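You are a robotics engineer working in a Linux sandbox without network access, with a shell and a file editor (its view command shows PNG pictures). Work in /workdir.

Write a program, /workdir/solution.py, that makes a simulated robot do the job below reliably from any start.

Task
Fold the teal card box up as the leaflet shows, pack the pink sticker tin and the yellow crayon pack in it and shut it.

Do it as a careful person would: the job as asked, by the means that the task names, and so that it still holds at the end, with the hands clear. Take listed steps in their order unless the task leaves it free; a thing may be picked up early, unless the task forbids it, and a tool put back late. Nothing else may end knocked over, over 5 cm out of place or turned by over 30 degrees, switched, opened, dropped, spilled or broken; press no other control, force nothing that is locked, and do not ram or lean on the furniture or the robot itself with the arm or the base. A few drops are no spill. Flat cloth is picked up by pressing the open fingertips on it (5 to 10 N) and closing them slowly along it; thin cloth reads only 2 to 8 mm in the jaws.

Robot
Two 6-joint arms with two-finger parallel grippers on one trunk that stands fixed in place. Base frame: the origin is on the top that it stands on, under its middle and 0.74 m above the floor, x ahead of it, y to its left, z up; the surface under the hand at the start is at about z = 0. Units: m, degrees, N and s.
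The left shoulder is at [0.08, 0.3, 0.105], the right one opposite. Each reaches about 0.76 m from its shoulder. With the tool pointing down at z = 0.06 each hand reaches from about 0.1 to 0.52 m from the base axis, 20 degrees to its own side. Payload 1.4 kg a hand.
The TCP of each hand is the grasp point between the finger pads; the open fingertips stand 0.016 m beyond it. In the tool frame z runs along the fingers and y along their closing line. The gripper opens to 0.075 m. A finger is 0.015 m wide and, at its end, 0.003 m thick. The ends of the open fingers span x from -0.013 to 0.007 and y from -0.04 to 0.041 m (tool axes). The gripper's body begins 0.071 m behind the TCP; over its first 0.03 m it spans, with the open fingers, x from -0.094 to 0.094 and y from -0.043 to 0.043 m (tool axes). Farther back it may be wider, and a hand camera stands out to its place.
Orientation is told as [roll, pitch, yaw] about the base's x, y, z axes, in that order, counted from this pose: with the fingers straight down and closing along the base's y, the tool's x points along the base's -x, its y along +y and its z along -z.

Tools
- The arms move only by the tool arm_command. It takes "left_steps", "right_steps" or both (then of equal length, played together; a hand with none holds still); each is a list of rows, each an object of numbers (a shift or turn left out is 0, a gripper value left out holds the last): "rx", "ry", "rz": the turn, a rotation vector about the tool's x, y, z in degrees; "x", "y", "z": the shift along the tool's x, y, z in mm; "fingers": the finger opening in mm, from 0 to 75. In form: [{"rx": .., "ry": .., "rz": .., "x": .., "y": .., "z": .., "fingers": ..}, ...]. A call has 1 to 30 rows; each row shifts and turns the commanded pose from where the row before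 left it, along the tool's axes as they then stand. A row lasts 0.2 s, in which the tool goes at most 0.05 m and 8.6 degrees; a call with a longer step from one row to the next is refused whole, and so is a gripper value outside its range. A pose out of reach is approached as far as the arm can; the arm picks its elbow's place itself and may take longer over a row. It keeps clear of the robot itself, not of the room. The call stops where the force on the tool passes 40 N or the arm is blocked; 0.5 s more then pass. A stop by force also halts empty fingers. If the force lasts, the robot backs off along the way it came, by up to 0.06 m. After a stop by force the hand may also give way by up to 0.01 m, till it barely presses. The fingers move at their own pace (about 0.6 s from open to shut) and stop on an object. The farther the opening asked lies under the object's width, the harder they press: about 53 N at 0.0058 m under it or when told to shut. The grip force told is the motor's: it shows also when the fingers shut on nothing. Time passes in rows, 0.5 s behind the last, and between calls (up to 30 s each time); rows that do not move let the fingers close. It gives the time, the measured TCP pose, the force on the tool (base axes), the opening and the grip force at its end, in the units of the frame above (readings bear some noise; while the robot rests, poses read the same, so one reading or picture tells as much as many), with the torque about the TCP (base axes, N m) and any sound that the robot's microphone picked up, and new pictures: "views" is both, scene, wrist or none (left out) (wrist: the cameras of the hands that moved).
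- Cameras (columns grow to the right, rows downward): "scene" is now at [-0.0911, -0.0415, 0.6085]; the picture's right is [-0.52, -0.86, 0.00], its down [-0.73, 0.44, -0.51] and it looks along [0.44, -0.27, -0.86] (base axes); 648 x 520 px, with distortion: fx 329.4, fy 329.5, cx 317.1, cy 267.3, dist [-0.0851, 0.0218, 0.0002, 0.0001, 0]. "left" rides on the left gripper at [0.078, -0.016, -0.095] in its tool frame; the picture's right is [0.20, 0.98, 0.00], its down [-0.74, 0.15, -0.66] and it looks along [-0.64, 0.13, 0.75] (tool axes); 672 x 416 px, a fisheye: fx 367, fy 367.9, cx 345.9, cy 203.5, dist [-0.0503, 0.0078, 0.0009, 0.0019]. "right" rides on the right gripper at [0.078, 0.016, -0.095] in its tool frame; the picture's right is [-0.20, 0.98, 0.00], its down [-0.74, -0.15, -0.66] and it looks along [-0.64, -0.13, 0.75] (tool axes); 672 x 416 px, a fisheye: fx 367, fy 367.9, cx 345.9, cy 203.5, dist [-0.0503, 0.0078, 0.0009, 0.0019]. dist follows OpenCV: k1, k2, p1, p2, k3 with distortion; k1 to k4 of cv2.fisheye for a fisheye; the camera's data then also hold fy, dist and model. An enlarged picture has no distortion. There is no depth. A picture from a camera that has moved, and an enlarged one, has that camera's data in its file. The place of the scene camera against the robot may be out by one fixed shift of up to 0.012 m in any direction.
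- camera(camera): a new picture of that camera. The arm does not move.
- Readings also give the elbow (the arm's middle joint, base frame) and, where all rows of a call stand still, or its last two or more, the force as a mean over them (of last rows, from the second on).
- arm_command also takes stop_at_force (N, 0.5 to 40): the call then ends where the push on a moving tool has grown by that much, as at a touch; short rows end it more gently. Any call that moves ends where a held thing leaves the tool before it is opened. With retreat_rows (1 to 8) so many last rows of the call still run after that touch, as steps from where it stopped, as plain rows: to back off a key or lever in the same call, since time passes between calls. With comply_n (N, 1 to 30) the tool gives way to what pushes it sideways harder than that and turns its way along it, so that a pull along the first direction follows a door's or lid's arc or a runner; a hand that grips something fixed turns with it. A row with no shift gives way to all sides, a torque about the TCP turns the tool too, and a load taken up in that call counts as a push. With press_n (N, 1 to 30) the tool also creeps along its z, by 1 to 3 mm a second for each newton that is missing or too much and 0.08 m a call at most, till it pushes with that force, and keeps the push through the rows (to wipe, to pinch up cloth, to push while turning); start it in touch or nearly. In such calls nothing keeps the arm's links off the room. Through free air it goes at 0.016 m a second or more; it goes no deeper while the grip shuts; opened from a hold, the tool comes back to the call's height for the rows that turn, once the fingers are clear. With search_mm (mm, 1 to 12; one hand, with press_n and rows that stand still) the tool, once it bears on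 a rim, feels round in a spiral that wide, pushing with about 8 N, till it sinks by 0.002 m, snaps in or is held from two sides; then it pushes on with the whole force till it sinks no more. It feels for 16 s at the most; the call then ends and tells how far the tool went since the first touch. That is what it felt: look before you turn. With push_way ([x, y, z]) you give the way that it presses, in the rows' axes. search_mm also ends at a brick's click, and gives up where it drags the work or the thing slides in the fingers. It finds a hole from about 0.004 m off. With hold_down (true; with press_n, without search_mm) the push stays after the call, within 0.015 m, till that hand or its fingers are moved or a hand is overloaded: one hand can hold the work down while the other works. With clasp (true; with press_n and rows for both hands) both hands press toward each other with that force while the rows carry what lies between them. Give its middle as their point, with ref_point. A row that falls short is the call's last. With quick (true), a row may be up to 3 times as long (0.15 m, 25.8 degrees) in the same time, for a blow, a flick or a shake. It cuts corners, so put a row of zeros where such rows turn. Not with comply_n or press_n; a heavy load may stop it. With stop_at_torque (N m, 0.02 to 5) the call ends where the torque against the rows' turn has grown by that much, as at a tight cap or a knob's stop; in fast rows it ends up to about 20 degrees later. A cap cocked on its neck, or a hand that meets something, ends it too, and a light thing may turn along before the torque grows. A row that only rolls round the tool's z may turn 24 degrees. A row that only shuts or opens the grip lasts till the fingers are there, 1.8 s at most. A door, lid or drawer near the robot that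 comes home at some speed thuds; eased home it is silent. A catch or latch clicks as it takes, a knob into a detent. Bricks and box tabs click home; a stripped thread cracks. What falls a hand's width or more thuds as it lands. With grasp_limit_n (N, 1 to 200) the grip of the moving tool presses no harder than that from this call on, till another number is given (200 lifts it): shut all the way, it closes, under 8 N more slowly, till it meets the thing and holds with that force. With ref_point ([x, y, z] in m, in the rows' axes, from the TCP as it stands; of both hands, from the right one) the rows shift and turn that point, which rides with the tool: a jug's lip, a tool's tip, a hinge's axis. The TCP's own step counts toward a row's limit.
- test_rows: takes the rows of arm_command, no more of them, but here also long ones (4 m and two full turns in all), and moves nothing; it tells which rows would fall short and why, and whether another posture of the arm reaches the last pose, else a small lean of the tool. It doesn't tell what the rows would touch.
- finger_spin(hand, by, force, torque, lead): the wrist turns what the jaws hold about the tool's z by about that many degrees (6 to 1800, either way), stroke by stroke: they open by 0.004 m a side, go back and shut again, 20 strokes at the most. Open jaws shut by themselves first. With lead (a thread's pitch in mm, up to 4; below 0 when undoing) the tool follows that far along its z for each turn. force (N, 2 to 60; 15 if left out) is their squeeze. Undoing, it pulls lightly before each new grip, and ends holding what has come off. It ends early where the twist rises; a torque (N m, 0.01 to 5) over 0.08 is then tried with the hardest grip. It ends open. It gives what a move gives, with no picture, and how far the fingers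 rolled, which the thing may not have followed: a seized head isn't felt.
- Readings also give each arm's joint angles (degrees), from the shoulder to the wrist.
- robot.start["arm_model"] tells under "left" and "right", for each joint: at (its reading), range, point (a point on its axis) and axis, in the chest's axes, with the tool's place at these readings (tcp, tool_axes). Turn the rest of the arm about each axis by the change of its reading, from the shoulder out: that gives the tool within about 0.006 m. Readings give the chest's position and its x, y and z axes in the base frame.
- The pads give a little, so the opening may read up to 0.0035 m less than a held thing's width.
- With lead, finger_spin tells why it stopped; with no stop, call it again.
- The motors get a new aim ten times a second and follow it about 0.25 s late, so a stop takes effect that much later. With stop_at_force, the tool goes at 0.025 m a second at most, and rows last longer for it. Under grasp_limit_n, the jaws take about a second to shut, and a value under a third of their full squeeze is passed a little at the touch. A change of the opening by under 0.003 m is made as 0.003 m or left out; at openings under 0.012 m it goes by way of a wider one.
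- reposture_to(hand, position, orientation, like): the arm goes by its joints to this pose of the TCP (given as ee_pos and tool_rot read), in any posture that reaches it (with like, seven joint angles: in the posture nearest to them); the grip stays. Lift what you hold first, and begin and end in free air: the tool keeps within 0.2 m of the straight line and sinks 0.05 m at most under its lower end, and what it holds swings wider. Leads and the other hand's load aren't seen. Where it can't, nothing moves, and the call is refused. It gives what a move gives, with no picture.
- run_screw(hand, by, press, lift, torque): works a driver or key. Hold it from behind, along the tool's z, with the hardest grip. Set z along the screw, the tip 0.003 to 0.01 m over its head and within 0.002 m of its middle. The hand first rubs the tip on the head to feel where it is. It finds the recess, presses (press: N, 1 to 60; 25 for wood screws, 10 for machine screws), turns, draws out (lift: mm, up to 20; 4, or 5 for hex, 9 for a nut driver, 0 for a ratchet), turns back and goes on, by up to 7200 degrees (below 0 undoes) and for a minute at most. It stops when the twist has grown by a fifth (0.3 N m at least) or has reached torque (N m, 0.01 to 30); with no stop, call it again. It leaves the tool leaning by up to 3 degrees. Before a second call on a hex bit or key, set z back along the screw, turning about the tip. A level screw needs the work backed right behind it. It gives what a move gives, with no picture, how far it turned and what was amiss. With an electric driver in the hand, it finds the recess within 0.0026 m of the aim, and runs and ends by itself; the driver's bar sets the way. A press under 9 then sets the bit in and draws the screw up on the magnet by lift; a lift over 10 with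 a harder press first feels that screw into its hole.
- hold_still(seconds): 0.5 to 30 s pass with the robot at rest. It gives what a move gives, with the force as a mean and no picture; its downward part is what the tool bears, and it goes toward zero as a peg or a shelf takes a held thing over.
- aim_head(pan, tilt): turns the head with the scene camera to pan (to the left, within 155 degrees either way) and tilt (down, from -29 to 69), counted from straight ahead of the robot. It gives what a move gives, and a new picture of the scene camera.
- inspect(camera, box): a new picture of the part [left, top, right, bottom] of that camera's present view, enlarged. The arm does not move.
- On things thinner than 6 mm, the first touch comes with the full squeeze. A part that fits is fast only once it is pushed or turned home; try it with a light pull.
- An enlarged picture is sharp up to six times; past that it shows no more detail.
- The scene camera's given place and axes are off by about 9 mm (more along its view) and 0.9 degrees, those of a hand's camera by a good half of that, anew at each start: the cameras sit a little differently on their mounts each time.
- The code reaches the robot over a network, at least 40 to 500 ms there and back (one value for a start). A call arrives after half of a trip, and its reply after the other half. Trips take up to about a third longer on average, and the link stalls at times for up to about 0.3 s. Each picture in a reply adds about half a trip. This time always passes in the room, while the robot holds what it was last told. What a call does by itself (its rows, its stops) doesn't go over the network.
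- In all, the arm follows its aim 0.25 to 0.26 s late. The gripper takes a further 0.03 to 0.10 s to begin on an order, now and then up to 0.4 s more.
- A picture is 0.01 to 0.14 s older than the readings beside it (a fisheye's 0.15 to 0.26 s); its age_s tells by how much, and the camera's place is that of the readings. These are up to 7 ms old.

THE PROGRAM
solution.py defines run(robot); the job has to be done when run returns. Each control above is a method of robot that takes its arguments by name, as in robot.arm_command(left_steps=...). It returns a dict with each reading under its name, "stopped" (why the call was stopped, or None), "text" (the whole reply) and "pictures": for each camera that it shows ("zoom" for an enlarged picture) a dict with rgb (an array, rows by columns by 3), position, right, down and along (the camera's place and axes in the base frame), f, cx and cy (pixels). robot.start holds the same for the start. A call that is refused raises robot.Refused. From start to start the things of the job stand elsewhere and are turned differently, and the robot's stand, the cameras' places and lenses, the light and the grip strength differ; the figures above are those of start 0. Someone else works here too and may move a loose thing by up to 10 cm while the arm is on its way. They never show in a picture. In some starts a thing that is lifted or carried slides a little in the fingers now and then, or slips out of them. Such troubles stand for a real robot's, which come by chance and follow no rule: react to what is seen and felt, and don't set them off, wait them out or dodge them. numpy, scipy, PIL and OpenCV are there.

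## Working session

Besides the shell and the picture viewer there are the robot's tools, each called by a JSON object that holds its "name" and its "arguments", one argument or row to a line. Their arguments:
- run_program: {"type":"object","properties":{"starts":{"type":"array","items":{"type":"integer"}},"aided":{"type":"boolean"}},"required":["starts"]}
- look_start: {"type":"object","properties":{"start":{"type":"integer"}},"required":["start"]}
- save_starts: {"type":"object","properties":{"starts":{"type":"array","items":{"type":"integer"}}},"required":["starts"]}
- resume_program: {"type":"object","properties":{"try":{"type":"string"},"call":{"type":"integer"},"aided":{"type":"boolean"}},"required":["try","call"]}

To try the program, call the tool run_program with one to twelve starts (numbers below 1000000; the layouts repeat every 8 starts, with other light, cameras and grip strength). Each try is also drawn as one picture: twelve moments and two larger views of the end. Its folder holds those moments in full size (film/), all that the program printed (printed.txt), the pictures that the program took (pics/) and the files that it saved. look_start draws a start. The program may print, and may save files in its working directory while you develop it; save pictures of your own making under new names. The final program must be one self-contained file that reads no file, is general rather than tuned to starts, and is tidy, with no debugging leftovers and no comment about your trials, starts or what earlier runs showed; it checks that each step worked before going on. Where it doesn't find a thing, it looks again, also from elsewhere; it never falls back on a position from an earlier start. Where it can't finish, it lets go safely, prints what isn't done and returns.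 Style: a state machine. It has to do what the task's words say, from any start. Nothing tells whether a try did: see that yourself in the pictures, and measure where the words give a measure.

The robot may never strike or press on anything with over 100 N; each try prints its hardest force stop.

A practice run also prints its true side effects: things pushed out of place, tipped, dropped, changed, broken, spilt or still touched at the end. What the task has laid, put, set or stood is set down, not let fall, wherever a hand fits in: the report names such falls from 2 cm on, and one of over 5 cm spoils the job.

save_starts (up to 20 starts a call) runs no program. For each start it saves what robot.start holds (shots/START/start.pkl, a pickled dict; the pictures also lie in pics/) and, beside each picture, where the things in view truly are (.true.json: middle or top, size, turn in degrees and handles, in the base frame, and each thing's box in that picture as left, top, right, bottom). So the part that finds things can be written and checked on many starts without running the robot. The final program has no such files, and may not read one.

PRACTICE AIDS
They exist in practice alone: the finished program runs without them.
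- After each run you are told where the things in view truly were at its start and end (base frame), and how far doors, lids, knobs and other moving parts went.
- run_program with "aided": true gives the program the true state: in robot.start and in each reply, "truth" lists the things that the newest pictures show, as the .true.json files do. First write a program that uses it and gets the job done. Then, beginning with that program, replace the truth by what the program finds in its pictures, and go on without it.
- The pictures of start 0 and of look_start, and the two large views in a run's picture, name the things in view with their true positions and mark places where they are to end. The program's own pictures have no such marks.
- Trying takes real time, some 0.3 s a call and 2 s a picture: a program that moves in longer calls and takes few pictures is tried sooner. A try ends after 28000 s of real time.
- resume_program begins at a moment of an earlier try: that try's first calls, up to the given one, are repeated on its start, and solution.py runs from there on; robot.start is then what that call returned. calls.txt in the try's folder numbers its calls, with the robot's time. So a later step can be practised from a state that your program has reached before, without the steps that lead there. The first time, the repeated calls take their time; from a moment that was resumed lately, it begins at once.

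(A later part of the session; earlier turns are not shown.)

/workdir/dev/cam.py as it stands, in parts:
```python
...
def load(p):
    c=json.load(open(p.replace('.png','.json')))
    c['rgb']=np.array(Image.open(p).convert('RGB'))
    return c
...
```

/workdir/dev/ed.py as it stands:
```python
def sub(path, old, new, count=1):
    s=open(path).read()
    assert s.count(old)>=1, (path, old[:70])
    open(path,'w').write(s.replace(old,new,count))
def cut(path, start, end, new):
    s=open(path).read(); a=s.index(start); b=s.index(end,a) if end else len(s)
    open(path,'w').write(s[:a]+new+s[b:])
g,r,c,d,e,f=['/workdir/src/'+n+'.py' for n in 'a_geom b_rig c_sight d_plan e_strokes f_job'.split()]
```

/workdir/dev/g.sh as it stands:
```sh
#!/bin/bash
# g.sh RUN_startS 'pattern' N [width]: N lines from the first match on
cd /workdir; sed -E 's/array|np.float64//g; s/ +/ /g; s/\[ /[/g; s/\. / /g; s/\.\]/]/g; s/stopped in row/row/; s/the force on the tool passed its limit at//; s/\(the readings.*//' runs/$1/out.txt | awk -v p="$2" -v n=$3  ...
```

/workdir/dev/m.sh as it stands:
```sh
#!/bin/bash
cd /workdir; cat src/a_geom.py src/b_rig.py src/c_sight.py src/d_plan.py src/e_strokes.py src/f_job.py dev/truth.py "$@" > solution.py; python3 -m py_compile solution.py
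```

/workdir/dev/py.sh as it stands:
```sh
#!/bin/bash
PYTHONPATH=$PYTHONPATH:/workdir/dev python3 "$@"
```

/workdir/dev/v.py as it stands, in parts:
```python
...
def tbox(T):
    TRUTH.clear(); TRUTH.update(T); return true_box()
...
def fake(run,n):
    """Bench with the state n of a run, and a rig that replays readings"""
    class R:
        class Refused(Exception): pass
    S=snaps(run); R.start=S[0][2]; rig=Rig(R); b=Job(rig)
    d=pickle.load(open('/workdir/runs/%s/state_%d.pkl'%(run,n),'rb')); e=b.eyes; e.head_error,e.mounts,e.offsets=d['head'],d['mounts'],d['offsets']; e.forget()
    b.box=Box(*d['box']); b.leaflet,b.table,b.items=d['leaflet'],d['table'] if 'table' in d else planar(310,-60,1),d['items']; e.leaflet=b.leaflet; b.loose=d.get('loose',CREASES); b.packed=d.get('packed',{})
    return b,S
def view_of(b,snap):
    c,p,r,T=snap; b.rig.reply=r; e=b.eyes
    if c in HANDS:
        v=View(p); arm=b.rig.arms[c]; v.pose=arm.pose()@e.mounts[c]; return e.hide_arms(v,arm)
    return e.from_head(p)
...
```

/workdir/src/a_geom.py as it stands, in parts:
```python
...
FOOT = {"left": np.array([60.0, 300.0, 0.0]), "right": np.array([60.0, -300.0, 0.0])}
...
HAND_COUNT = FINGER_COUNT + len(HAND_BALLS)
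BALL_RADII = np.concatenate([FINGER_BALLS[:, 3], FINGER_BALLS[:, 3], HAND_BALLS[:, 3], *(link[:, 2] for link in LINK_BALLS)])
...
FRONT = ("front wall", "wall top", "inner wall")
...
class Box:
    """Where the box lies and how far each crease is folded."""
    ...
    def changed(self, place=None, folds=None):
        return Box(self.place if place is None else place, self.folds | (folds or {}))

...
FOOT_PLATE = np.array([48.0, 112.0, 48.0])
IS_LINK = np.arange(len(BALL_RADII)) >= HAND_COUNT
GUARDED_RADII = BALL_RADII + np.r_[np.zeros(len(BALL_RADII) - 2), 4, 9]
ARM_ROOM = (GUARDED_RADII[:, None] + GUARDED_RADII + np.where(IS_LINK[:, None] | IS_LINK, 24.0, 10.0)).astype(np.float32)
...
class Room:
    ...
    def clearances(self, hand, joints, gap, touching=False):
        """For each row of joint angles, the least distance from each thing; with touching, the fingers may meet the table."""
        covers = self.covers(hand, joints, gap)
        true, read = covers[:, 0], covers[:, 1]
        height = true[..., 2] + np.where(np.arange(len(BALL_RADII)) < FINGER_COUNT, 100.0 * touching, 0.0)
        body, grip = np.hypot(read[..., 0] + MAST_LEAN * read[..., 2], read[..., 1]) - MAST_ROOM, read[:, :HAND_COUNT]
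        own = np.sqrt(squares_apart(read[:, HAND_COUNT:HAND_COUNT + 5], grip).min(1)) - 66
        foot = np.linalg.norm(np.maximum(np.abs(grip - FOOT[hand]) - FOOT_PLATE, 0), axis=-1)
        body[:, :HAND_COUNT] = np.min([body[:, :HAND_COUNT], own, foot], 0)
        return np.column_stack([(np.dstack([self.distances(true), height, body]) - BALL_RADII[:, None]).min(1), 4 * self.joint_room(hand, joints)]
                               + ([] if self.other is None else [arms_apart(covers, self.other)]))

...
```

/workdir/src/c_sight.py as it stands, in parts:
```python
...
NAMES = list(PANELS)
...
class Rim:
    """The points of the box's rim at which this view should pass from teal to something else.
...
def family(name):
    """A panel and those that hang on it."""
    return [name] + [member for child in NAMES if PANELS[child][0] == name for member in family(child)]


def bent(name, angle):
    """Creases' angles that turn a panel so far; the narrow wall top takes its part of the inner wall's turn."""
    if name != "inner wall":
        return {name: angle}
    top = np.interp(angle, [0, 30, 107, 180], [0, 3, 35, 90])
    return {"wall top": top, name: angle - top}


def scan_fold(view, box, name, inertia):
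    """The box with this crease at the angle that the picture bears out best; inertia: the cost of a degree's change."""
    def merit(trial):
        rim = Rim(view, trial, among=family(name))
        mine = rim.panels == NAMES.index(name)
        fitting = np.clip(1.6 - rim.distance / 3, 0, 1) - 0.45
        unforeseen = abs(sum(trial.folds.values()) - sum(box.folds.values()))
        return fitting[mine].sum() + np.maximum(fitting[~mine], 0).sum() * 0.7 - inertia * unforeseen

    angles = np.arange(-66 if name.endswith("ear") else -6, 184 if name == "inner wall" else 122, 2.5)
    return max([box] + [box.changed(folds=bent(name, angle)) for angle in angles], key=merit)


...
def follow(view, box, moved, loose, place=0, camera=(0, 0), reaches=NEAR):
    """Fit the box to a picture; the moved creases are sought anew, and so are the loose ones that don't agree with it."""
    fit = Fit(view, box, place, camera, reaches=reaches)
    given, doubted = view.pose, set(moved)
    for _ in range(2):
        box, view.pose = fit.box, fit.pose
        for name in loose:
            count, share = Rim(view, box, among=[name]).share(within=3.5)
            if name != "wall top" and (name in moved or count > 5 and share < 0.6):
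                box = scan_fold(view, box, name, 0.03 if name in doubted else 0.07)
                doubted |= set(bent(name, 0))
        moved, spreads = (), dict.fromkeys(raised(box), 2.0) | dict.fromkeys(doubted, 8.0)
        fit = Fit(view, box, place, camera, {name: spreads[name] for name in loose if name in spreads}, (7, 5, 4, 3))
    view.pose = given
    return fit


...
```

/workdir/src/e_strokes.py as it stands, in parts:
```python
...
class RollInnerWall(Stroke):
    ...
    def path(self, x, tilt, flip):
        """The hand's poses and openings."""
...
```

```bash
cd /workdir; dev/g.sh 073_start17 'RollInnerWall' 60 260
```

```text
-- RollInnerWall inner wall 9.3 right (-45, -24, 1) [90.4 20 ] [75 -76] call 376
 hold l tip [90.8 21.6 35.3] lag [-0.5 0.2 0 ] F [-3.4 1.3 12.2] gap 2.0 box 246 118 2 0 rs=92 rfe=88
STOPPED call 386 [[69.8, 12.1, 0.0, 105.0, 45.5, 108.6, 67.2], [-2.7, -7.3, 15.1]] ['perform:2106', 'do:1467']
HITCH roll_inner_wall right arm: row 11 (right hand):  42 N 
 look 522 0.94 at [235 126 -2] err [12.1 -0.3 0.3] | rs=89 ls=80 rfe=87 fw=51 iw=52 | STATE 397 18m
-- RollInnerWall inner wall 9.9 right (-20, -24, 1) [90.4 20 ] [75 -76] call 397
 hold l tip [91.2 19.3 34.8] lag [-1 -1.6 0 ] F [1.5 -0.3 13.1] gap 2.0 box 233 126 -2 0 rs=92 rfe=89
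 down r tip [-16 -62 35.1] lag [1.3 5.7 12.5] F [-2.3 -4 23.7] gap 39.3 box 233 126 -2 0 rs=92 rfe=90 iw=114 fw=90 wt=18 lfe=90 ls=83
 squeezed r tip [-15.2 -68.4 35.1] lag [2.1 9.6 12.5] F [-2.5 -0.3 23.8] gap 28.7 box 233 126 -2 0 rs=92 rfe=90 iw=116 fw=90 wt=27 lfe=90 ls=84
 pressed l tip [77 -77 63.5] lag [-0 -1 0.1] F [4.4 0.4 19.7] gap 0.0 box 233 126 -2 1 rs=92 rfe=90 iw=120 fw=90 wt=59 lfe=90 ls=88
 pressed l tip [75.4 -76.1 58.2] lag [-1.7 -0.1 0.2] F [4.8 1.4 28.7] gap 0.0 box 233 126 -2 1 rs=92 rfe=90 iw=120 fw=90 wt=60 lfe=90 ls=88
 pressed l tip [75.2 -76.1 57.5] lag [-1.9 -0.1 0.2] F [5 1.8 29.9] gap 0.0 box 233 126 -2 1 rs=92 rfe=90 iw=119 fw=90 wt=60 lfe=90 ls=88
 pressed l tip [77 -76.9 64.5] lag [-0.1 -0.9 0.1] F [-0.1 3.1 7.1] gap 0.0 box 233 126 -2 1 rs=92 rfe=90 iw=120 fw=90 wt=60 lfe=90 ls=88
 pressed l tip [77.1 -77 63.4] lag [0.1 -1 0.1] F [4.1 1.7 20.9] gap 0.0 box 233 126 -2 1 rs=92 rfe=90 iw=119 fw=90 wt=60 lfe=90 ls=88
 pressed l tip [75.4 -76 58 ] lag [-1.7 0 0.2] F [3.5 1.9 27.6] gap 0.0 box 233 126 -2 1 rs=92 rfe=90 iw=119 fw=90 wt=60 lfe=90 ls=88
 pressed l tip [75.1 -76.1 57.5] lag [-2 -0.1 0.2] F [4.9 2.2 29.8] gap 0.0 box 233 126 -2 1 rs=92 rfe=90 iw=119 fw=90 wt=61 lfe=90 ls=88
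 pressed l tip [77.1 -76.6 64.8] lag [0.1 -0.7 0.1] F [0.2 1.3 6.9] gap 0.0 box 233 126 -2 1 rs=92 rfe=90 iw=119 fw=90 wt=60 lfe=90 ls=88
 pressed l tip [77.2 -76.7 63.2] lag [-0.2 -1.1 0.1] F [3.8 0.4 19.6] gap 0.0 box 233 126 -2 1 rs=92 rfe=90 iw=119 fw=90 wt=61 lfe=90 ls=88
 pressed l tip [75.7 -75.8 57.8] lag [-1.8 -0.1 0.2] F [3.3 1.9 28.2] gap 0.0 box 233 126 -2 1 rs=92 rfe=90 iw=119 fw=90 wt=61 lfe=90 ls=88
 pressed l tip [75.6 -75.9 57.4] lag [-1.9 -0.2 0.2] F [3.8 2.4 29.9] gap 0.0 box 233 126 -2 1 rs=92 rfe=90 iw=118 fw=90 wt=61 lfe=90 ls=88
 pressed l tip [76.2 -76.9 64.7] lag [0.2 -0.9 0.1] F [-0.7 1.5 6.9] gap 0.0 box 234 126 -2 1 rs=92 rfe=90 iw=119 fw=90 wt=61 lfe=90 ls=88
 pressed l tip [75.8 -77.2 56.6] lag [-1.6 -2.6 0.2] F [3.5 1.8 26.3] gap 0.0 box 233 125 -2 3 rs=91 rfe=90 iw=76 bw=-2 fw=89 wt=85 lfe=90 ls=89
 look 378 0.86 at [233 125 -2] err [12.4 0.2 0.2] rfe+3 iw+24 | ls=86 wt=49 iw=66 | STATE 440 19m
MOVE [262.4 -6.1 15.4] 10.9
-- Carry lid 20.0 left call 440
 register left 80 0.75 [3.2 19.9 -1.1]
 gripped l tip [93.5 1 34.3] lag [0 0 0.8] F [-1 1.6 -0.4] gap 2.6 box 231 125 -2 0 
 unsure 391 0.67
 unsure 391 0.67
 unsure 391 0.67
 unsure 391 0.67
 unsure 391 0.67
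 look 391 0.67 at [231 -4 15] err [11.9 -0.7 0.1] rfe+3 lfe+3 fw+39 wt+41 iw+23 | | STATE 468 21m
HITCH crease_lid_parts the box is not made out
 unsure 392 0.68
 unsure 392 0.68
 unsure 392 0.68
 unsure 392 0.68
 unsure 392 0.68
 look 392 0.68 at [231 -4 15] err [11.7 -0.7 0 ] rfe+3 lfe+3 fw+39 wt+41 iw+23 | | STATE 487 23m
HITCH recover the box is not made out
 unsure 392 0.66
 unsure 384 0.67
 unsure 384 0.67
 unsure 384 0.67
 unsure 386 0.67
 look 386 0.67 at [231 -4 15] err [12.9 -0.5 0.2] rfe+3 lfe+3 fw+39 wt+41 iw+23 | | STATE 506 24m
HITCH recover the box is not made out
 unsure 392 0.66
 unsure 392 0.66
 unsure 392 0.66
 unsure 392 0.66
 unsure 392 0.66
 look 392 0.66 at [231 -4 15] err [12.1 -0.6 0.1] rfe+3 lfe+3 fw+39 wt+41 iw+23 | | STATE 525 26m
HITCH recover the box is not made out
 unsure 391 0.66
 unsure 384 0.67
 unsure 384 0.67
 unsure 384 0.67
 unsure 384 0.67
```

```bash
cd /workdir; for s in 16 18 19 20 21 22 23; do echo "== $s"; sed -E 's/array|np.float64//g; s/ +/ /g; s/\[ /[/g; s/\. / /g; s/\.\]/]/g' runs/073_start$s/out.txt | awk '/RollInnerWall/{f=1} f&&/^-- /&&!/RollInnerWall/{f=0} f' | grep -v "unsure\|register" | sed -E 's/box [0-9-]+ [0-9-]+ [0-9-]+ //; s/stopped in row/row/; s/the force on the tool passed its limit at//; s/\(the readings.*//' | cut -c1-170 | head -22; done
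```

```text
== 16
== 18
-- RollInnerWall inner wall 7.7 right (-45, -24, 1) [90.4 45 ] [75 -76] call 400
 hold l tip [88.9 47 35.2] lag [0.3 1.8 0 ] F [0.7 -1.2 12.4] gap 2.0 0 rs=92
 down r tip [-46.6 -64.5 34.2] lag [0.6 3.5 11.6] F [-5.4 -5.3 33.4] gap 41.0 0 rs=92 fw=90 iw=110 wt=19 ls=82 lfe=90
 squeezed r tip [-45.4 -70.7 33 ] lag [1.8 7.6 10.4] F [-8.3 -2.4 29.4] gap 32.3 0 rs=92 fw=89 iw=112 wt=28 ls=84 lfe=90
 pressed l tip [71.7 -76.9 67.4] lag [-1.2 -0.5 0.2] F [-0.4 1.1 21.4] gap 0.0 0 rs=89 fw=90 iw=120 wt=60 ls=88 lfe=90
SOUND heard click, click
 pressed l tip [70.3 -74.3 59.2] lag [-2.6 2.1 0 ] F [-1.2 1.2 27.2] gap 0.0 0 rs=89 fw=90 iw=99 wt=81 ls=89 lfe=90
 look 375 0.95 at [238 70 15] err [6.5 -5.5 -1.8] lfe-11 | rs=89 ls=89 lfe=90 fw=90 wt=91 iw=88 | STATE 426 18m
MOVE [225.8 -93.6 14.9] 11.8
== 19
-- RollInnerWall inner wall 5.2 right (-45, -12, 1) [90.4 20 ] [75 -76] call 395
 hold l tip [90.2 20 35.2] lag [-1.2 -0.2 -0 ] F [-0.7 0 11.6] gap 2.1 0 rs=92 rfe=88 fw=30
 closer 206 0.7 159 0.85
 down r tip [-45.8 -62.3 35.1] lag [-1.8 5.2 12.5] F [1.7 -4.1 25.2] gap 45.8 0 rs=92 rfe=90 iw=109 wt=14 ls=82 fw=90 lfe=90
 squeezed r tip [-44.9 -68.7 34.4] lag [-0.9 9 11.8] F [0.6 -2.8 25.5] gap 35.6 0 rs=92 rfe=90 iw=113 wt=19 ls=83 fw=90 lfe=90
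 pressed l tip [74.7 -76.5 64.1] lag [-1.6 -1 -0 ] F [4 0.5 21.3] gap 0.0 1 rs=92 rfe=90 iw=120 wt=60 ls=88 fw=90 lfe=90
SOUND heard click, click
 pressed l tip [73.2 -74.6 57.3] lag [-3 1 0] F [4.2 1.2 28 ] gap 0.0 0 rs=91 rfe=90 iw=91 wt=89 ls=89 fw=90 lfe=90
 look 389 0.95 at [225 100 -8] err [0.2 3.2 1.7] wt-3 iw+3 | rs=91 ls=90 rfe=90 lfe=90 fw=90 wt=93 iw=87 | STATE 422 18m
MOVE [283.3 49.8 22.2] 11.7
== 20
-- RollInnerWall inner wall 4.6 right (-45, -24, 1) [90.4 45 ] [75 -76] call 422
 hold l tip [90.6 45.2 35 ] lag [0.1 0.6 0 ] F [0.2 -0.2 11.7] gap 2.0 0 rs=92 rfe=88
STOPPED call 431 [[66.6, 1.5, 0.0, 110.9, 40.9, 97.5, 45.4], [-0.7, -3.9, 7.0]] ['perform:2106', 'do:1467']
HITCH roll_inner_wall right arm: row 28 (right hand):  50 N 
 look 447 0.85 at [204 152 19] err [13.2 -0.3 -0.6] | rs=88 fw=45 | STATE 444 19m
MOVE [255.7 179.9 15.3] 2.7
-- RollInnerWall inner wall 5.2 right (-45, -24, 1) [90.4 45 ] [75 -76] call 454
 hold l tip [89.4 45.8 34.9] lag [-1.8 0.6 0 ] F [-2.6 1 13.4] gap 2.0 0 rs=92 rfe=88
STOPPED call 464 [[68.0, 15.8, 0.0, 99.8, 36.8, 99.0, 49.6], [-0.2, -5.0, 11.7]] ['perform:2106', 'do:1467']
HITCH roll_inner_wall right arm: row 6 (right hand):  43 N 
 look 484 0.95 at [218 227 7] err [13.8 -1 -0.6] iw-8 | ls=78 fw=51 iw=42 | STATE 478 21m
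MOVE None 2.3
-- RollInnerWall inner wall 2.3 right (-45, -12, 1) [90.4 20 ] [75 -76] call 478
 hold l tip [90.8 19 36.3] lag [-0.7 -0.2 0 ] F [0.5 0.1 12.8] gap 2.0 0 rs=92 rfe=89
 down r tip [-45.6 -60.6 40.5] lag [-1.9 7.3 17.9] F [1.5 -6.3 25.5] gap 47.0 0 rs=92 rfe=90 iw=106 fw=90 wt=7 ls=80 lfe=90
 squeezed r tip [-45 -67.5 39.7] lag [-1.3 10.8 17.2] F [-1.3 -3.1 25.4] gap 35.0 0 rs=92 rfe=90 iw=111 fw=90 wt=11 ls=82 lfe=90
 pressed l tip [76.1 -76.3 61.8] lag [-0 -0.2 0.1] F [3.8 0.6 20.1] gap 0.0 1 rs=91 bw=-2 rfe=90 iw=119 fw=90 wt=60 ls=88 lfe=90
SOUND heard click, click
STOPPED call 499 [[74.6, 44.2, 0.0, 51.0, 80.6, 100.3, 64.0], [-0.7, -1.4, -1.5]] ['do:1490', 'back_off:484']
HITCH roll_inner_wall right arm: row 4 (row 4: the arm would meet the other arm; short by 0.013 m and 0.0 degrees)
STOPPED call 504 [[74.5, 44.1, 0.0, 51.0, 80.5, 100.2, 63.9], [-1.4, -2.5, -0.5]] ['let_go:2126', 'back_off:484']
 look 332 0.95 at [216 227 7] err [14.3 -0.9 -0.4] rfe-6 wt+8 iw-7 | ls=89 rfe=90 lfe=90 fw=90 wt=82 iw=97 | STATE 511 23m
== 21
-- RollInnerWall inner wall 11.4 right (-45, -24, 1) [90.4 20 ] [75 -76] call 386
 hold l tip [89.7 21.2 34.6] lag [-1.6 0.6 0.1] F [-1.1 -0.1 11.1] gap 2.0 0 rfe=88 rs=92
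STOPPED call 396 [[63.3, -1.1, 0.0, 119.8, 39.8, 107.6, 73.2], [-1.1, -3.8, 10.1]] ['perform:2106', 'do:1467']
HITCH roll_inner_wall right arm: row 6 (right hand):  46 N 
 look 578 0.96 at [281 118 -17] err [7.2 2.9 0.8] iw-6 | rs=92 ls=78 rfe=88 fw=56 wt=7 iw=41 | STATE 409 17m
MOVE [289.6 101.4 -8.6] 3.3
-- RollInnerWall inner wall 4.3 right (-45, -24, 1) [90.4 0 ] [75 -76] call 419
 hold l tip [89.4 0.8 35.4] lag [-3.1 0.5 0 ] F [0.9 0.2 10.3] gap 2.0 0 
 down r tip [-40.7 -63.4 36.9] lag [1.5 5.3 14.3] F [-2.9 -5.9 26.1] gap 45.2 0 iw=108 wt=10 fw=90 rfe=90 lfe=90 ls=81
 squeezed r tip [-40.2 -69.7 36.9] lag [1.9 9.3 14.3] F [-3.3 -0.8 26.5] gap 34.4 0 iw=111 wt=16 fw=90 lfe=90 ls=82
 pressed l tip [76.6 -76.8 64 ] lag [-1 -0.4 0.1] F [-0.2 1 20.9] gap 0.0 0 iw=119 wt=60 fw=90 rfe=90 lfe=90 ls=88
SOUND heard click, click
 pressed l tip [74.7 -75.1 55.2] lag [-2.9 1.3 0.1] F [-2.2 1.2 28.2] gap 0.0 0 iw=94 wt=86 fw=90 lfe=90 ls=89
 look 396 0.95 at [280 100 -10] err [7.5 3 0.7] lfe-4 | ls=90 lfe=90 fw=90 wt=92 iw=88 | STATE 447 19m
MOVE [283.3 11.5 18.7] 11.3
== 22
-- RollInnerWall inner wall 8.8 right (-45, -24, 1) [90.4 20 ] [75 -76] call 345
 hold l tip [89.4 19.1 34.4] lag [-0.9 -0.9 -0.1] F [1.1 -0.8 12.2] gap 2.2 0 rs=92
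 down r tip [-42.8 -67.4 34.9] lag [2.2 0.2 12.3] F [-1.9 -3.1 24.1] gap 33.7 0 iw=106 wt=34 lfe=91 rs=92 fw=90 rfe=90 ls=84
 squeezed r tip [-42 -73.9 32.7] lag [3 4 10.2] F [-2.2 -2.6 19 ] gap 21.3 0 iw=115 wt=43 lfe=90 rs=92 fw=90 rfe=90 ls=86
 pressed l tip [73.3 -76.6 62.7] lag [-1.4 -0.3 -0.2] F [-0.6 1 19.9] gap 0.0 0 iw=120 wt=60 lfe=90 rs=89 fw=90 rfe=90 ls=88
SOUND heard click, click
 pressed l tip [71.6 -74.4 53.5] lag [-3 2 -0.1] F [-2.1 2.8 29.3] gap 0.0 0 iw=100 wt=80 lfe=90 rs=89 fw=90 rfe=90 ls=89
 look 408 0.97 at [296 86 -10] err [-8.5 5.4 1.1] lfe-5 | rs=89 ls=89 fw=90 wt=88 iw=91 | STATE 372 17m
MOVE [275.7 3.4 17.6] 11.7
== 23
-- RollInnerWall inner wall 5.6 right (-45, -24, 1) [90.4 20 ] [75 -76] call 364
 hold l tip [90.5 20 33.4] lag [0.6 0.2 -0 ] F [-0.1 2.9 10.2] gap 2.0 0 rs=92 rfe=88
STOPPED call 374 [[4.2, -14.1, 0.0, 131.7, 50.2, 64.0, -43.6], [-1.0, -4.7, 16.4]] ['perform:2106', 'do:1467']
HITCH roll_inner_wall right arm: row 9 (right hand):  48 N 
 look 437 0.97 at [235 -156 52] err [-10.5 -0.8 -0.2] fw-3 wt+15 iw-12 | rs=90 ls=81 fw=50 wt=10 iw=52 | STATE 385 16m
MOVE [189.7 -99.9 82.3] 0.7
-- RollInnerWall inner wall 5.5 right (-45, -24, 1) [90.4 20 ] [75 -76] call 395
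 hold l tip [92.2 19.9 34.6] lag [-0.3 0.4 -0 ] F [0.6 0.3 10.8] gap 2.0 0 rs=92 rfe=88
STOPPED call 405 [[29.8, -15.4, 0.0, 133.9, 44.5, 69.6, -45.0], [1.7, -5.8, 17.4]] ['perform:2106', 'do:1467']
HITCH roll_inner_wall right arm: row 2 (right hand):  49 N 
 look 441 0.90 at [189 -115 78] err [-10.3 0.6 0.1] rfe-3 fw+26 iw-42 | ls=85 iw=64 | STATE 417 18m
MOVE None -2.0
-- RollInnerWall inner wall -2.0 right (-45, -24, 1) [90.4 0 ] [75 -76] call 417
 closer 204 0.75 203 0.78
 hold l tip [92.5 -0 35.6] lag [-0.1 0.1 -0 ] F [-1.5 2.3 10.4] gap 2.0 0 rs=92 rfe=89
 closer 85 0.44 58 0.78
HITCH roll_inner_wall the box is not where it was seen
 look 433 0.90 at [188 -117 77] err [-9.4 0.8 0.2] rfe-3 fw+20 wt+8 iw-38 | | STATE 436 18m
MOVE None -0.6
-- RollInnerWall inner wall -0.6 right (-45, -24, 1) [90.4 0 ] [75 -76] call 436
 hold l tip [91.7 1 34.7] lag [0.3 0.8 0 ] F [1.3 0.7 10.3] gap 2.0 0 rs=92 rfe=89
HITCH roll_inner_wall the box is not where it was seen
```

```bash
cd /workdir; sed -n 380,546p src/c_sight.py | sed -n '/^class Eyes/,$p'; ls dev; grep -l looks.pkl dev/*.py /tmp/*.py 2>/dev/null | head
```

```text
class Eyes:
    """The three cameras, and what has been found out about their mounts and about the arms' readings."""

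    def __init__(self, rig):
        self.rig, self.whole, self.head_error, self.leaflet = rig, None, HOME, None
        self.mounts, self.offsets = {}, {hand: np.zeros(6) for hand in HANDS}

    def hide_arms(self, view, own=None):
        for arm in self.rig.arms.values():
            first = HAND_COUNT if arm is own else 0
            view.hide(balls(arm.hand, arm.joints()[None], arm.gap())[0, first:], BALL_RADII[first:] + 3)
        if self.leaflet is not None:
            view.leaflet = view.covered(carry(self.leaflet, SHEET_RIM))
        return view

    def from_head(self, picture):
        view = View(picture)
        view.pose = view.pose @ self.head_error
        return self.hide_arms(view)

    def scene(self, pan=None, tilt=62):
        """The head's whole view; with a pan, after turning it."""
        reply = self.rig.ask("camera", camera="scene") if pan is None else self.rig.ask("aim_head", pan=pan, tilt=tilt)
        self.whole = self.from_head(reply["pictures"]["scene"])
        return self.whole

    def close_up(self, points):
        """The head's view of these points, enlarged."""
        pixels = self.whole.pixels(points)
        low, high = np.clip(pixels.min(0) - 16, 0, self.whole.size - 60), np.clip(pixels.max(0) + 16, 60, self.whole.size)
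        return self.from_head(self.rig.ask("inspect", camera="scene", box=[int(v) for v in (*low, *high)])["pictures"]["zoom"])

    def wrist(self, arm):
        """The hand's view, once it has come to rest."""
        view = View(arm.stay(2, views="wrist")["pictures"][arm.hand])
        view.pose = arm.pose() @ self.mounts.setdefault(arm.hand, inverse(arm.reading()) @ view.pose)
        return self.hide_arms(view, arm)

    def set_mount(self, hand, views):
        """Find the hand's camera against its own open fingertips."""
        mount, tips = self.mounts[hand], find_fingertips(views, self.mounts[hand])

        def errors(values):
            return 2 * (views[0].pixels(FINGERTIPS, mount @ twist(values)) - tips).ravel()

        values = least_squares(errors, np.zeros(6), [0.4, 0.4, 0.4, 6, 6, 6], 8)[0]
        P("mount", hand, values[3:], errors(values))
        if np.abs(errors(values)).max() > 4 or np.abs(values).max() > 18:
            raise Hitch("the fingertips are not seen")
        self.mounts[hand] = mount @ twist(values)

    def solve(self, shots):
        """Find the joints' offsets from (hand, read joints, camera pose by the head's reckoning); gives the frame that
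        puts that reckoning right."""
        def errors(values):
            offsets = dict(zip(HANDS, values[3:].reshape(2, 6)))
            return np.concatenate([untwist(inverse(pose_at(hand, joints + offsets[hand])) @ planar(*values[:3]) @ pose
                                           @ inverse(self.mounts[hand])) / [0.6, 0.6, 0.6, 2, 2, 2] for hand, joints, pose in shots])

        values = np.zeros(15)
        for softness in 12, 4, 1:
            values = least_squares(lambda trial: errors(trial) / softness, values, [15, 15, 1.5] + [2.0] * 12)[0]
        self.offsets = dict(zip(HANDS, values[3:].reshape(2, 6)))
        self.forget()
        self.debug = ("solve", values, "rms", np.sqrt((errors(values).reshape(-1, 6) ** 2).mean(0)) * [0.6, 0.6, 0.6, 2, 2, 2])
        return planar(*values[:3])

    def forget(self):
        """Go back to the offsets that hold best everywhere."""
        for hand in HANDS:
            self.rig.offsets[hand][:] = self.offsets[hand]

    def register(self, arm, box, loose, needed):
        """Set the arm's offsets to those that hold just here, by how its camera sees the box; gives the box as seen."""
        view = self.wrist(arm)
        fit = Fit(view, box, camera=(0.8, 6), folds={name: 1.5 for name in raised(box) if name in loose}, reaches=FAR[1:])
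        if fit.count >= 30 and fit.share < 0.75:
            closer = follow(view, box, (), loose, camera=(0.8, 6), reaches=FAR[1:])
            P("   closer", fit.count, round(fit.share, 2), closer.count, round(closer.share, 2))
            fit = closer if closer.share > 0.85 and closer.merit() > fit.merit() + 15 else fit
        true = fit.pose @ inverse(self.mounts[arm.hand])
        error = true[:3, 3] - arm.pose()[:3, 3]
        if fit.count < 70 or fit.share < 0.8 or np.linalg.norm(error) > 8: P("   register", arm.hand, fit.count, round(fit.share, 2), error)
        if fit.count < 30 and not needed:
            return box
        if fit.count < 30 or fit.share < 0.62 or np.linalg.norm(error) > 22:
            raise Hitch("the box is not where it was seen")
        arm.offsets += joints_for(arm.hand, true) - arm.joints()
        return fit.box
cam.py
dead.py
dry.py
dryall.sh
e1.py
e10.py
e11.py
e2.py
e3.py
e4.py
e5.py
e6.py
e7.py
e8.py
e9.py
ed.py
full.py
g.sh
kin.py
kin2.py
l.sh
lib0.py
lib1.py
lib2.py
m.sh
mk.sh
mont.py
o.sh
off.py
oo.sh
p1.py
p2.py
py.sh
st.sh
t.py
t1.py
t2.py
t3.py
t4.py
t5.py
t6.py
t7.py
truth.py
v.py
vis0.py
dev/truth.py
```

```bash
cd /workdir; sed -n 395,425p runs/073_start17/calls.txt | cut -c1-170
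```

```text
395 910.9 s reposture_to
396 916.5 s arm_command
397 916.5 s inspect
398 923.4 s arm_command
399 926.4 s arm_command
400 927.4 s arm_command
401 928.7 s arm_command
402 930.1 s arm_command
403 931.6 s arm_command
404 932.6 s arm_command
405 933.9 s arm_command
406 940.5 s arm_command
407 941.6 s arm_command
408 943.4 s arm_command
409 944.6 s arm_command
410 945.9 s arm_command
411 946.7 s reposture_to
412 953.3 s arm_command
413 955.0 s arm_command
414 955.8 s arm_command
415 958.2 s arm_command
416 959.1 s arm_command
417 961.5 s arm_command
418 963.8 s arm_command
419 966.2 s arm_command
420 967.4 s arm_command
421 969.7 s arm_command
422 970.7 s arm_command
423 973.0 s arm_command
424 975.4 s arm_command
425 977.7 s arm_command
```

```bash
cd /workdir; PYTHONPATH=dev python3 - <<'EOF'
from ed import *
# foot plates of both arms, guard radii
sub(g,"foot = np.linalg.norm(np.maximum(np.abs(grip - FOOT[hand]) - FOOT_PLATE, 0), axis=-1)\n        body[:, :HAND_COUNT] = np.min([body[:, :HAND_COUNT], own, foot], 0)",
 "feet = [np.linalg.norm(np.maximum(np.abs(grip - foot) - FOOT_PLATE, 0), axis=-1) for foot in FOOT.values()]\n        body[:, :HAND_COUNT] = np.min([body[:, :HAND_COUNT], own, *feet], 0)")
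sub(g,"GUARDED_RADII = BALL_RADII + np.r_[np.zeros(len(BALL_RADII) - 2), 4, 9]","GUARDED_RADII = BALL_RADII + np.r_[np.zeros(HAND_COUNT), 0, 0, 0, 0, 0, 10, 0, 0, 0, 0, 0, 0, 4, 18]")
sub(c,'''def scan_fold(view, box, name, inertia):
    """The box with this crease at the angle that the picture bears out best; inertia: the cost of a degree's change."""
    def merit(trial):
        rim = Rim(view, trial, among=family(name))
        mine = rim.panels == NAMES.index(name)
''','''def shapes_of(name):
    """The ways that a crease may stand. The front wall is seen too little to be sought without what hangs on it."""
    if name == "front wall":
        return [{name: wall} | bent("inner wall", inner) for wall in np.arange(-2, 96, 4.0) for inner in np.arange(0, 184, 7.5)]
    return [bent(name, angle) for angle in np.arange(-66 if name.endswith("ear") else -6, 184 if name == "inner wall" else 122, 2.5)]


def scan_fold(view, box, name, inertia):
    """The box with this crease at the angle that the picture bears out best; inertia: the cost of a degree's change."""
    def merit(trial):
        rim = Rim(view, trial, among=family(name))
        mine = np.isin(rim.panels, [NAMES.index(panel) for panel in shapes[0]])
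''')
sub(c,'''    angles = np.arange(-66 if name.endswith("ear") else -6, 184 if name == "inner wall" else 122, 2.5)
    return max([box] + [box.changed(folds=bent(name, angle)) for angle in angles], key=merit)''','''    shapes = shapes_of(name)
    return max([box] + [box.changed(folds=shape) for shape in shapes], key=merit)''')
sub(c,"doubted |= set(bent(name, 0))","doubted |= set(shapes_of(name)[0])")
EOF
cat > /tmp/x.py <<'EOF'
def main(b): pass
EOF
dev/m.sh /tmp/x.py
cat > /tmp/lk.py <<'EOF'
from v import *
import glob
runs=sys.argv[1:]
ab=lambda n:''.join(w[0] for w in n.split())
for run in runs:
    if not os.path.exists('/workdir/runs/%s/looks.pkl'%run): print(run,'no looks'); continue
    L=pickle.load(open('/workdir/runs/%s/looks.pkl'%run,'rb'))
    st=sorted(int(f.split('_')[-1][:-4]) for f in glob.glob('/workdir/runs/%s/state_*.pkl'%run))
    b,S=fake(run,st[0]); by={s[2]['call']:s for s in S if s[0]=='zoom'}; n=0
    for call,gs,moved,loose,place in L:
        if call not in by or 'front wall' not in loose: continue
        T=tbox(by[call][3])
        if T.folds['front wall']<10: continue
        if 'front wall' not in moved and n>0: continue
        view=view_of(b,by[call]); t0=time.time()
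        fits=[follow(view,Box(place,f),moved,loose,15) for p,f in gs[:1+bool(moved)]]
        print(run,call,'true',[round(T.folds[k]) for k in FRONT],*['| %s %d %.2f m%.0f'%([round(f.box.folds[k]-T.folds[k]) for k in FRONT],f.count,f.share,f.merit()) for f in fits],'%.0fs'%(time.time()-t0),flush=True)
EOF
(dev/py.sh /tmp/lk.py 073_start17 073_start20 073_start18 073_start22 > /tmp/o1.txt 2>&1 &  dev/py.sh /tmp/lk.py 073_start23 073_start21 073_start19 > /tmp/o2.txt 2>&1; wait); cat /tmp/o1.txt /tmp/o2.txt | cut -c1-170
```

```text
073_start17 366 true [39, 1, 18] | [-2, 3, 1] 394 0.95 m218 | [-2, 3, 0] 394 0.95 m218 3s
073_start17 376 true [38, 1, 18] | [-2, 4, 0] 424 0.96 m237 0s
073_start17 397 true [51, 1, 52] | [-3, 23, -21] 522 0.94 m280 | [-3, 23, -21] 522 0.94 m280 3s
073_start17 440 true [52, 49, 66] | [34, 42, 24] 378 0.86 m173 | [34, 42, 24] 378 0.86 m173 1s
073_start20 410 true [39, 1, 26] | [-2, 7, -3] 416 0.95 m229 | [-2, 7, -3] 416 0.95 m229 3s
073_start20 420 true [38, 1, 26] | [-1, 6, -4] 476 0.80 m190 0s
073_start20 422 true [38, 1, 26] | [-1, 6, -4] 441 0.85 m198 0s
073_start20 442 true [45, 1, 26] | [-1, 2, 0] 446 0.85 m199 | [-1, 2, 0] 446 0.85 m199 3s
073_start20 444 true [45, 1, 26] | [-1, 4, -3] 447 0.85 m199 2s
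073_start20 454 true [45, 1, 26] | [0, 4, -3] 375 0.94 m201 0s
073_start20 475 true [51, 2, 42] | [43, 3, -11] 269 0.38 m-5 | [42, 3, -11] 316 0.37 m-9 7s
073_start20 478 true [51, 2, 42] | [-1, 8, -8] 484 0.95 m264 2s
073_start20 511 true [90, 82, 97] | [0, 8, -7] 332 0.95 m181 | [0, 8, -7] 332 0.95 m181 1s
073_start18 390 true [38, 1, 20] | [-3, 6, -2] 414 0.96 m232 | [-3, 6, -2] 414 0.96 m232 3s
073_start18 400 true [38, 1, 20] | [-3, 8, -4] 456 0.98 m263 0s
073_start18 426 true [90, 91, 88] | [-1, -1, 2] 375 0.95 m207 | [-1, -1, 2] 375 0.95 m207 1s
073_start22 345 true [38, 1, 16] | [-3, 5, 0] 494 0.96 m278 | [-3, 5, 0] 494 0.96 m278 3s
073_start22 372 true [90, 88, 91] | [-3, 2, -1] 406 0.97 m232 | [-3, 2, -1] 408 0.97 m232 1s
073_start23 354 true [41, 1, 18] | [-1, 1, 0] 456 0.95 m249 | [-1, 1, 0] 456 0.95 m249 3s
073_start23 364 true [40, 1, 18] | [-1, 3, -3] 423 0.97 m241 0s
073_start23 385 true [50, 10, 52] | [-4, 16, -13] 437 0.97 m249 | [-3, 9, -6] 437 0.97 m249 3s
073_start23 395 true [50, 10, 52] | [-4, 15, -11] 397 0.96 m223 0s
073_start23 417 true [51, 11, 64] | [-8, 15, -7] 397 0.96 m221 | [-5, 10, -4] 397 0.96 m221 3s
073_start23 436 true [50, 11, 64] | [-6, 8, -1] 398 0.95 m219 | [-7, 9, -2] 398 0.95 m219 3s
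073_start23 455 true [50, 11, 64] | [-7, 6, 2] 400 0.96 m225 | [-7, 6, 1] 400 0.96 m225 3s
073_start23 465 true [44, 11, 63] | [-3, 10, -8] 395 0.92 m207 1s
073_start23 484 true [44, 11, 63] | [-3, 10, -8] 397 0.92 m208 | [-3, 10, -8] 398 0.92 m208 4s
073_start23 515 true [50, 11, 64] | [25, 72, 24] 405 0.63 m92 | [39, 67, 23] 287 0.65 m71 5s
073_start23 517 true [50, 11, 64] | [-1, 19, -19] 347 0.97 m196 3s
073_start23 524 true [50, 11, 64] | [1, 8, -10] 357 0.96 m198 0s
073_start23 525 true [50, 11, 64] | [1, 8, -11] 360 0.96 m200 0s
073_start23 573 true [50, 11, 64] | [1, 10, -12] 358 0.96 m201 0s
073_start23 583 true [46, 11, 64] | [-5, 4, 37] 407 0.86 m186 0s
073_start23 600 true [46, 11, 64] | [-8, 4, 41] 408 0.86 m186 0s
073_start23 629 true [46, 11, 64] | [43, 60, 19] 318 0.62 m70 | [41, 31, 9] 262 0.64 m62 4s
073_start23 631 true [46, 11, 64] | [-7, 9, -1] 329 0.94 m178 2s
073_start21 376 true [38, 1, 19] | [-1, 3, -2] 433 0.93 m231 | [-1, 3, -2] 433 0.93 m231 3s
073_start21 386 true [38, 1, 19] | [-3, 6, -2] 479 0.96 m267 0s
073_start21 407 true [56, 7, 41] | [21, 1, -28] 546 0.58 m98 | [38, -7, -44] 512 0.56 m81 8s
073_start21 409 true [56, 7, 41] | [-7, 7, -6] 578 0.96 m325 2s
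073_start21 419 true [50, 6, 41] | [-1, 8, -7] 570 0.95 m314 0s
073_start21 447 true [90, 92, 88] | [-1, -1, 2] 396 0.95 m219 | [-1, -1, 2] 396 0.95 m219 1s
073_start19 385 true [34, 1, 25] | [-2, 7, -4] 453 0.97 m257 | [-2, 7, -4] 453 0.97 m257 3s
073_start19 395 true [34, 1, 25] | [-2, 9, -6] 452 0.96 m254 0s
073_start19 422 true [90, 93, 87] | [-2, -3, 3] 389 0.95 m214 | [-2, -58, -22] 387 0.94 m208 1s
```

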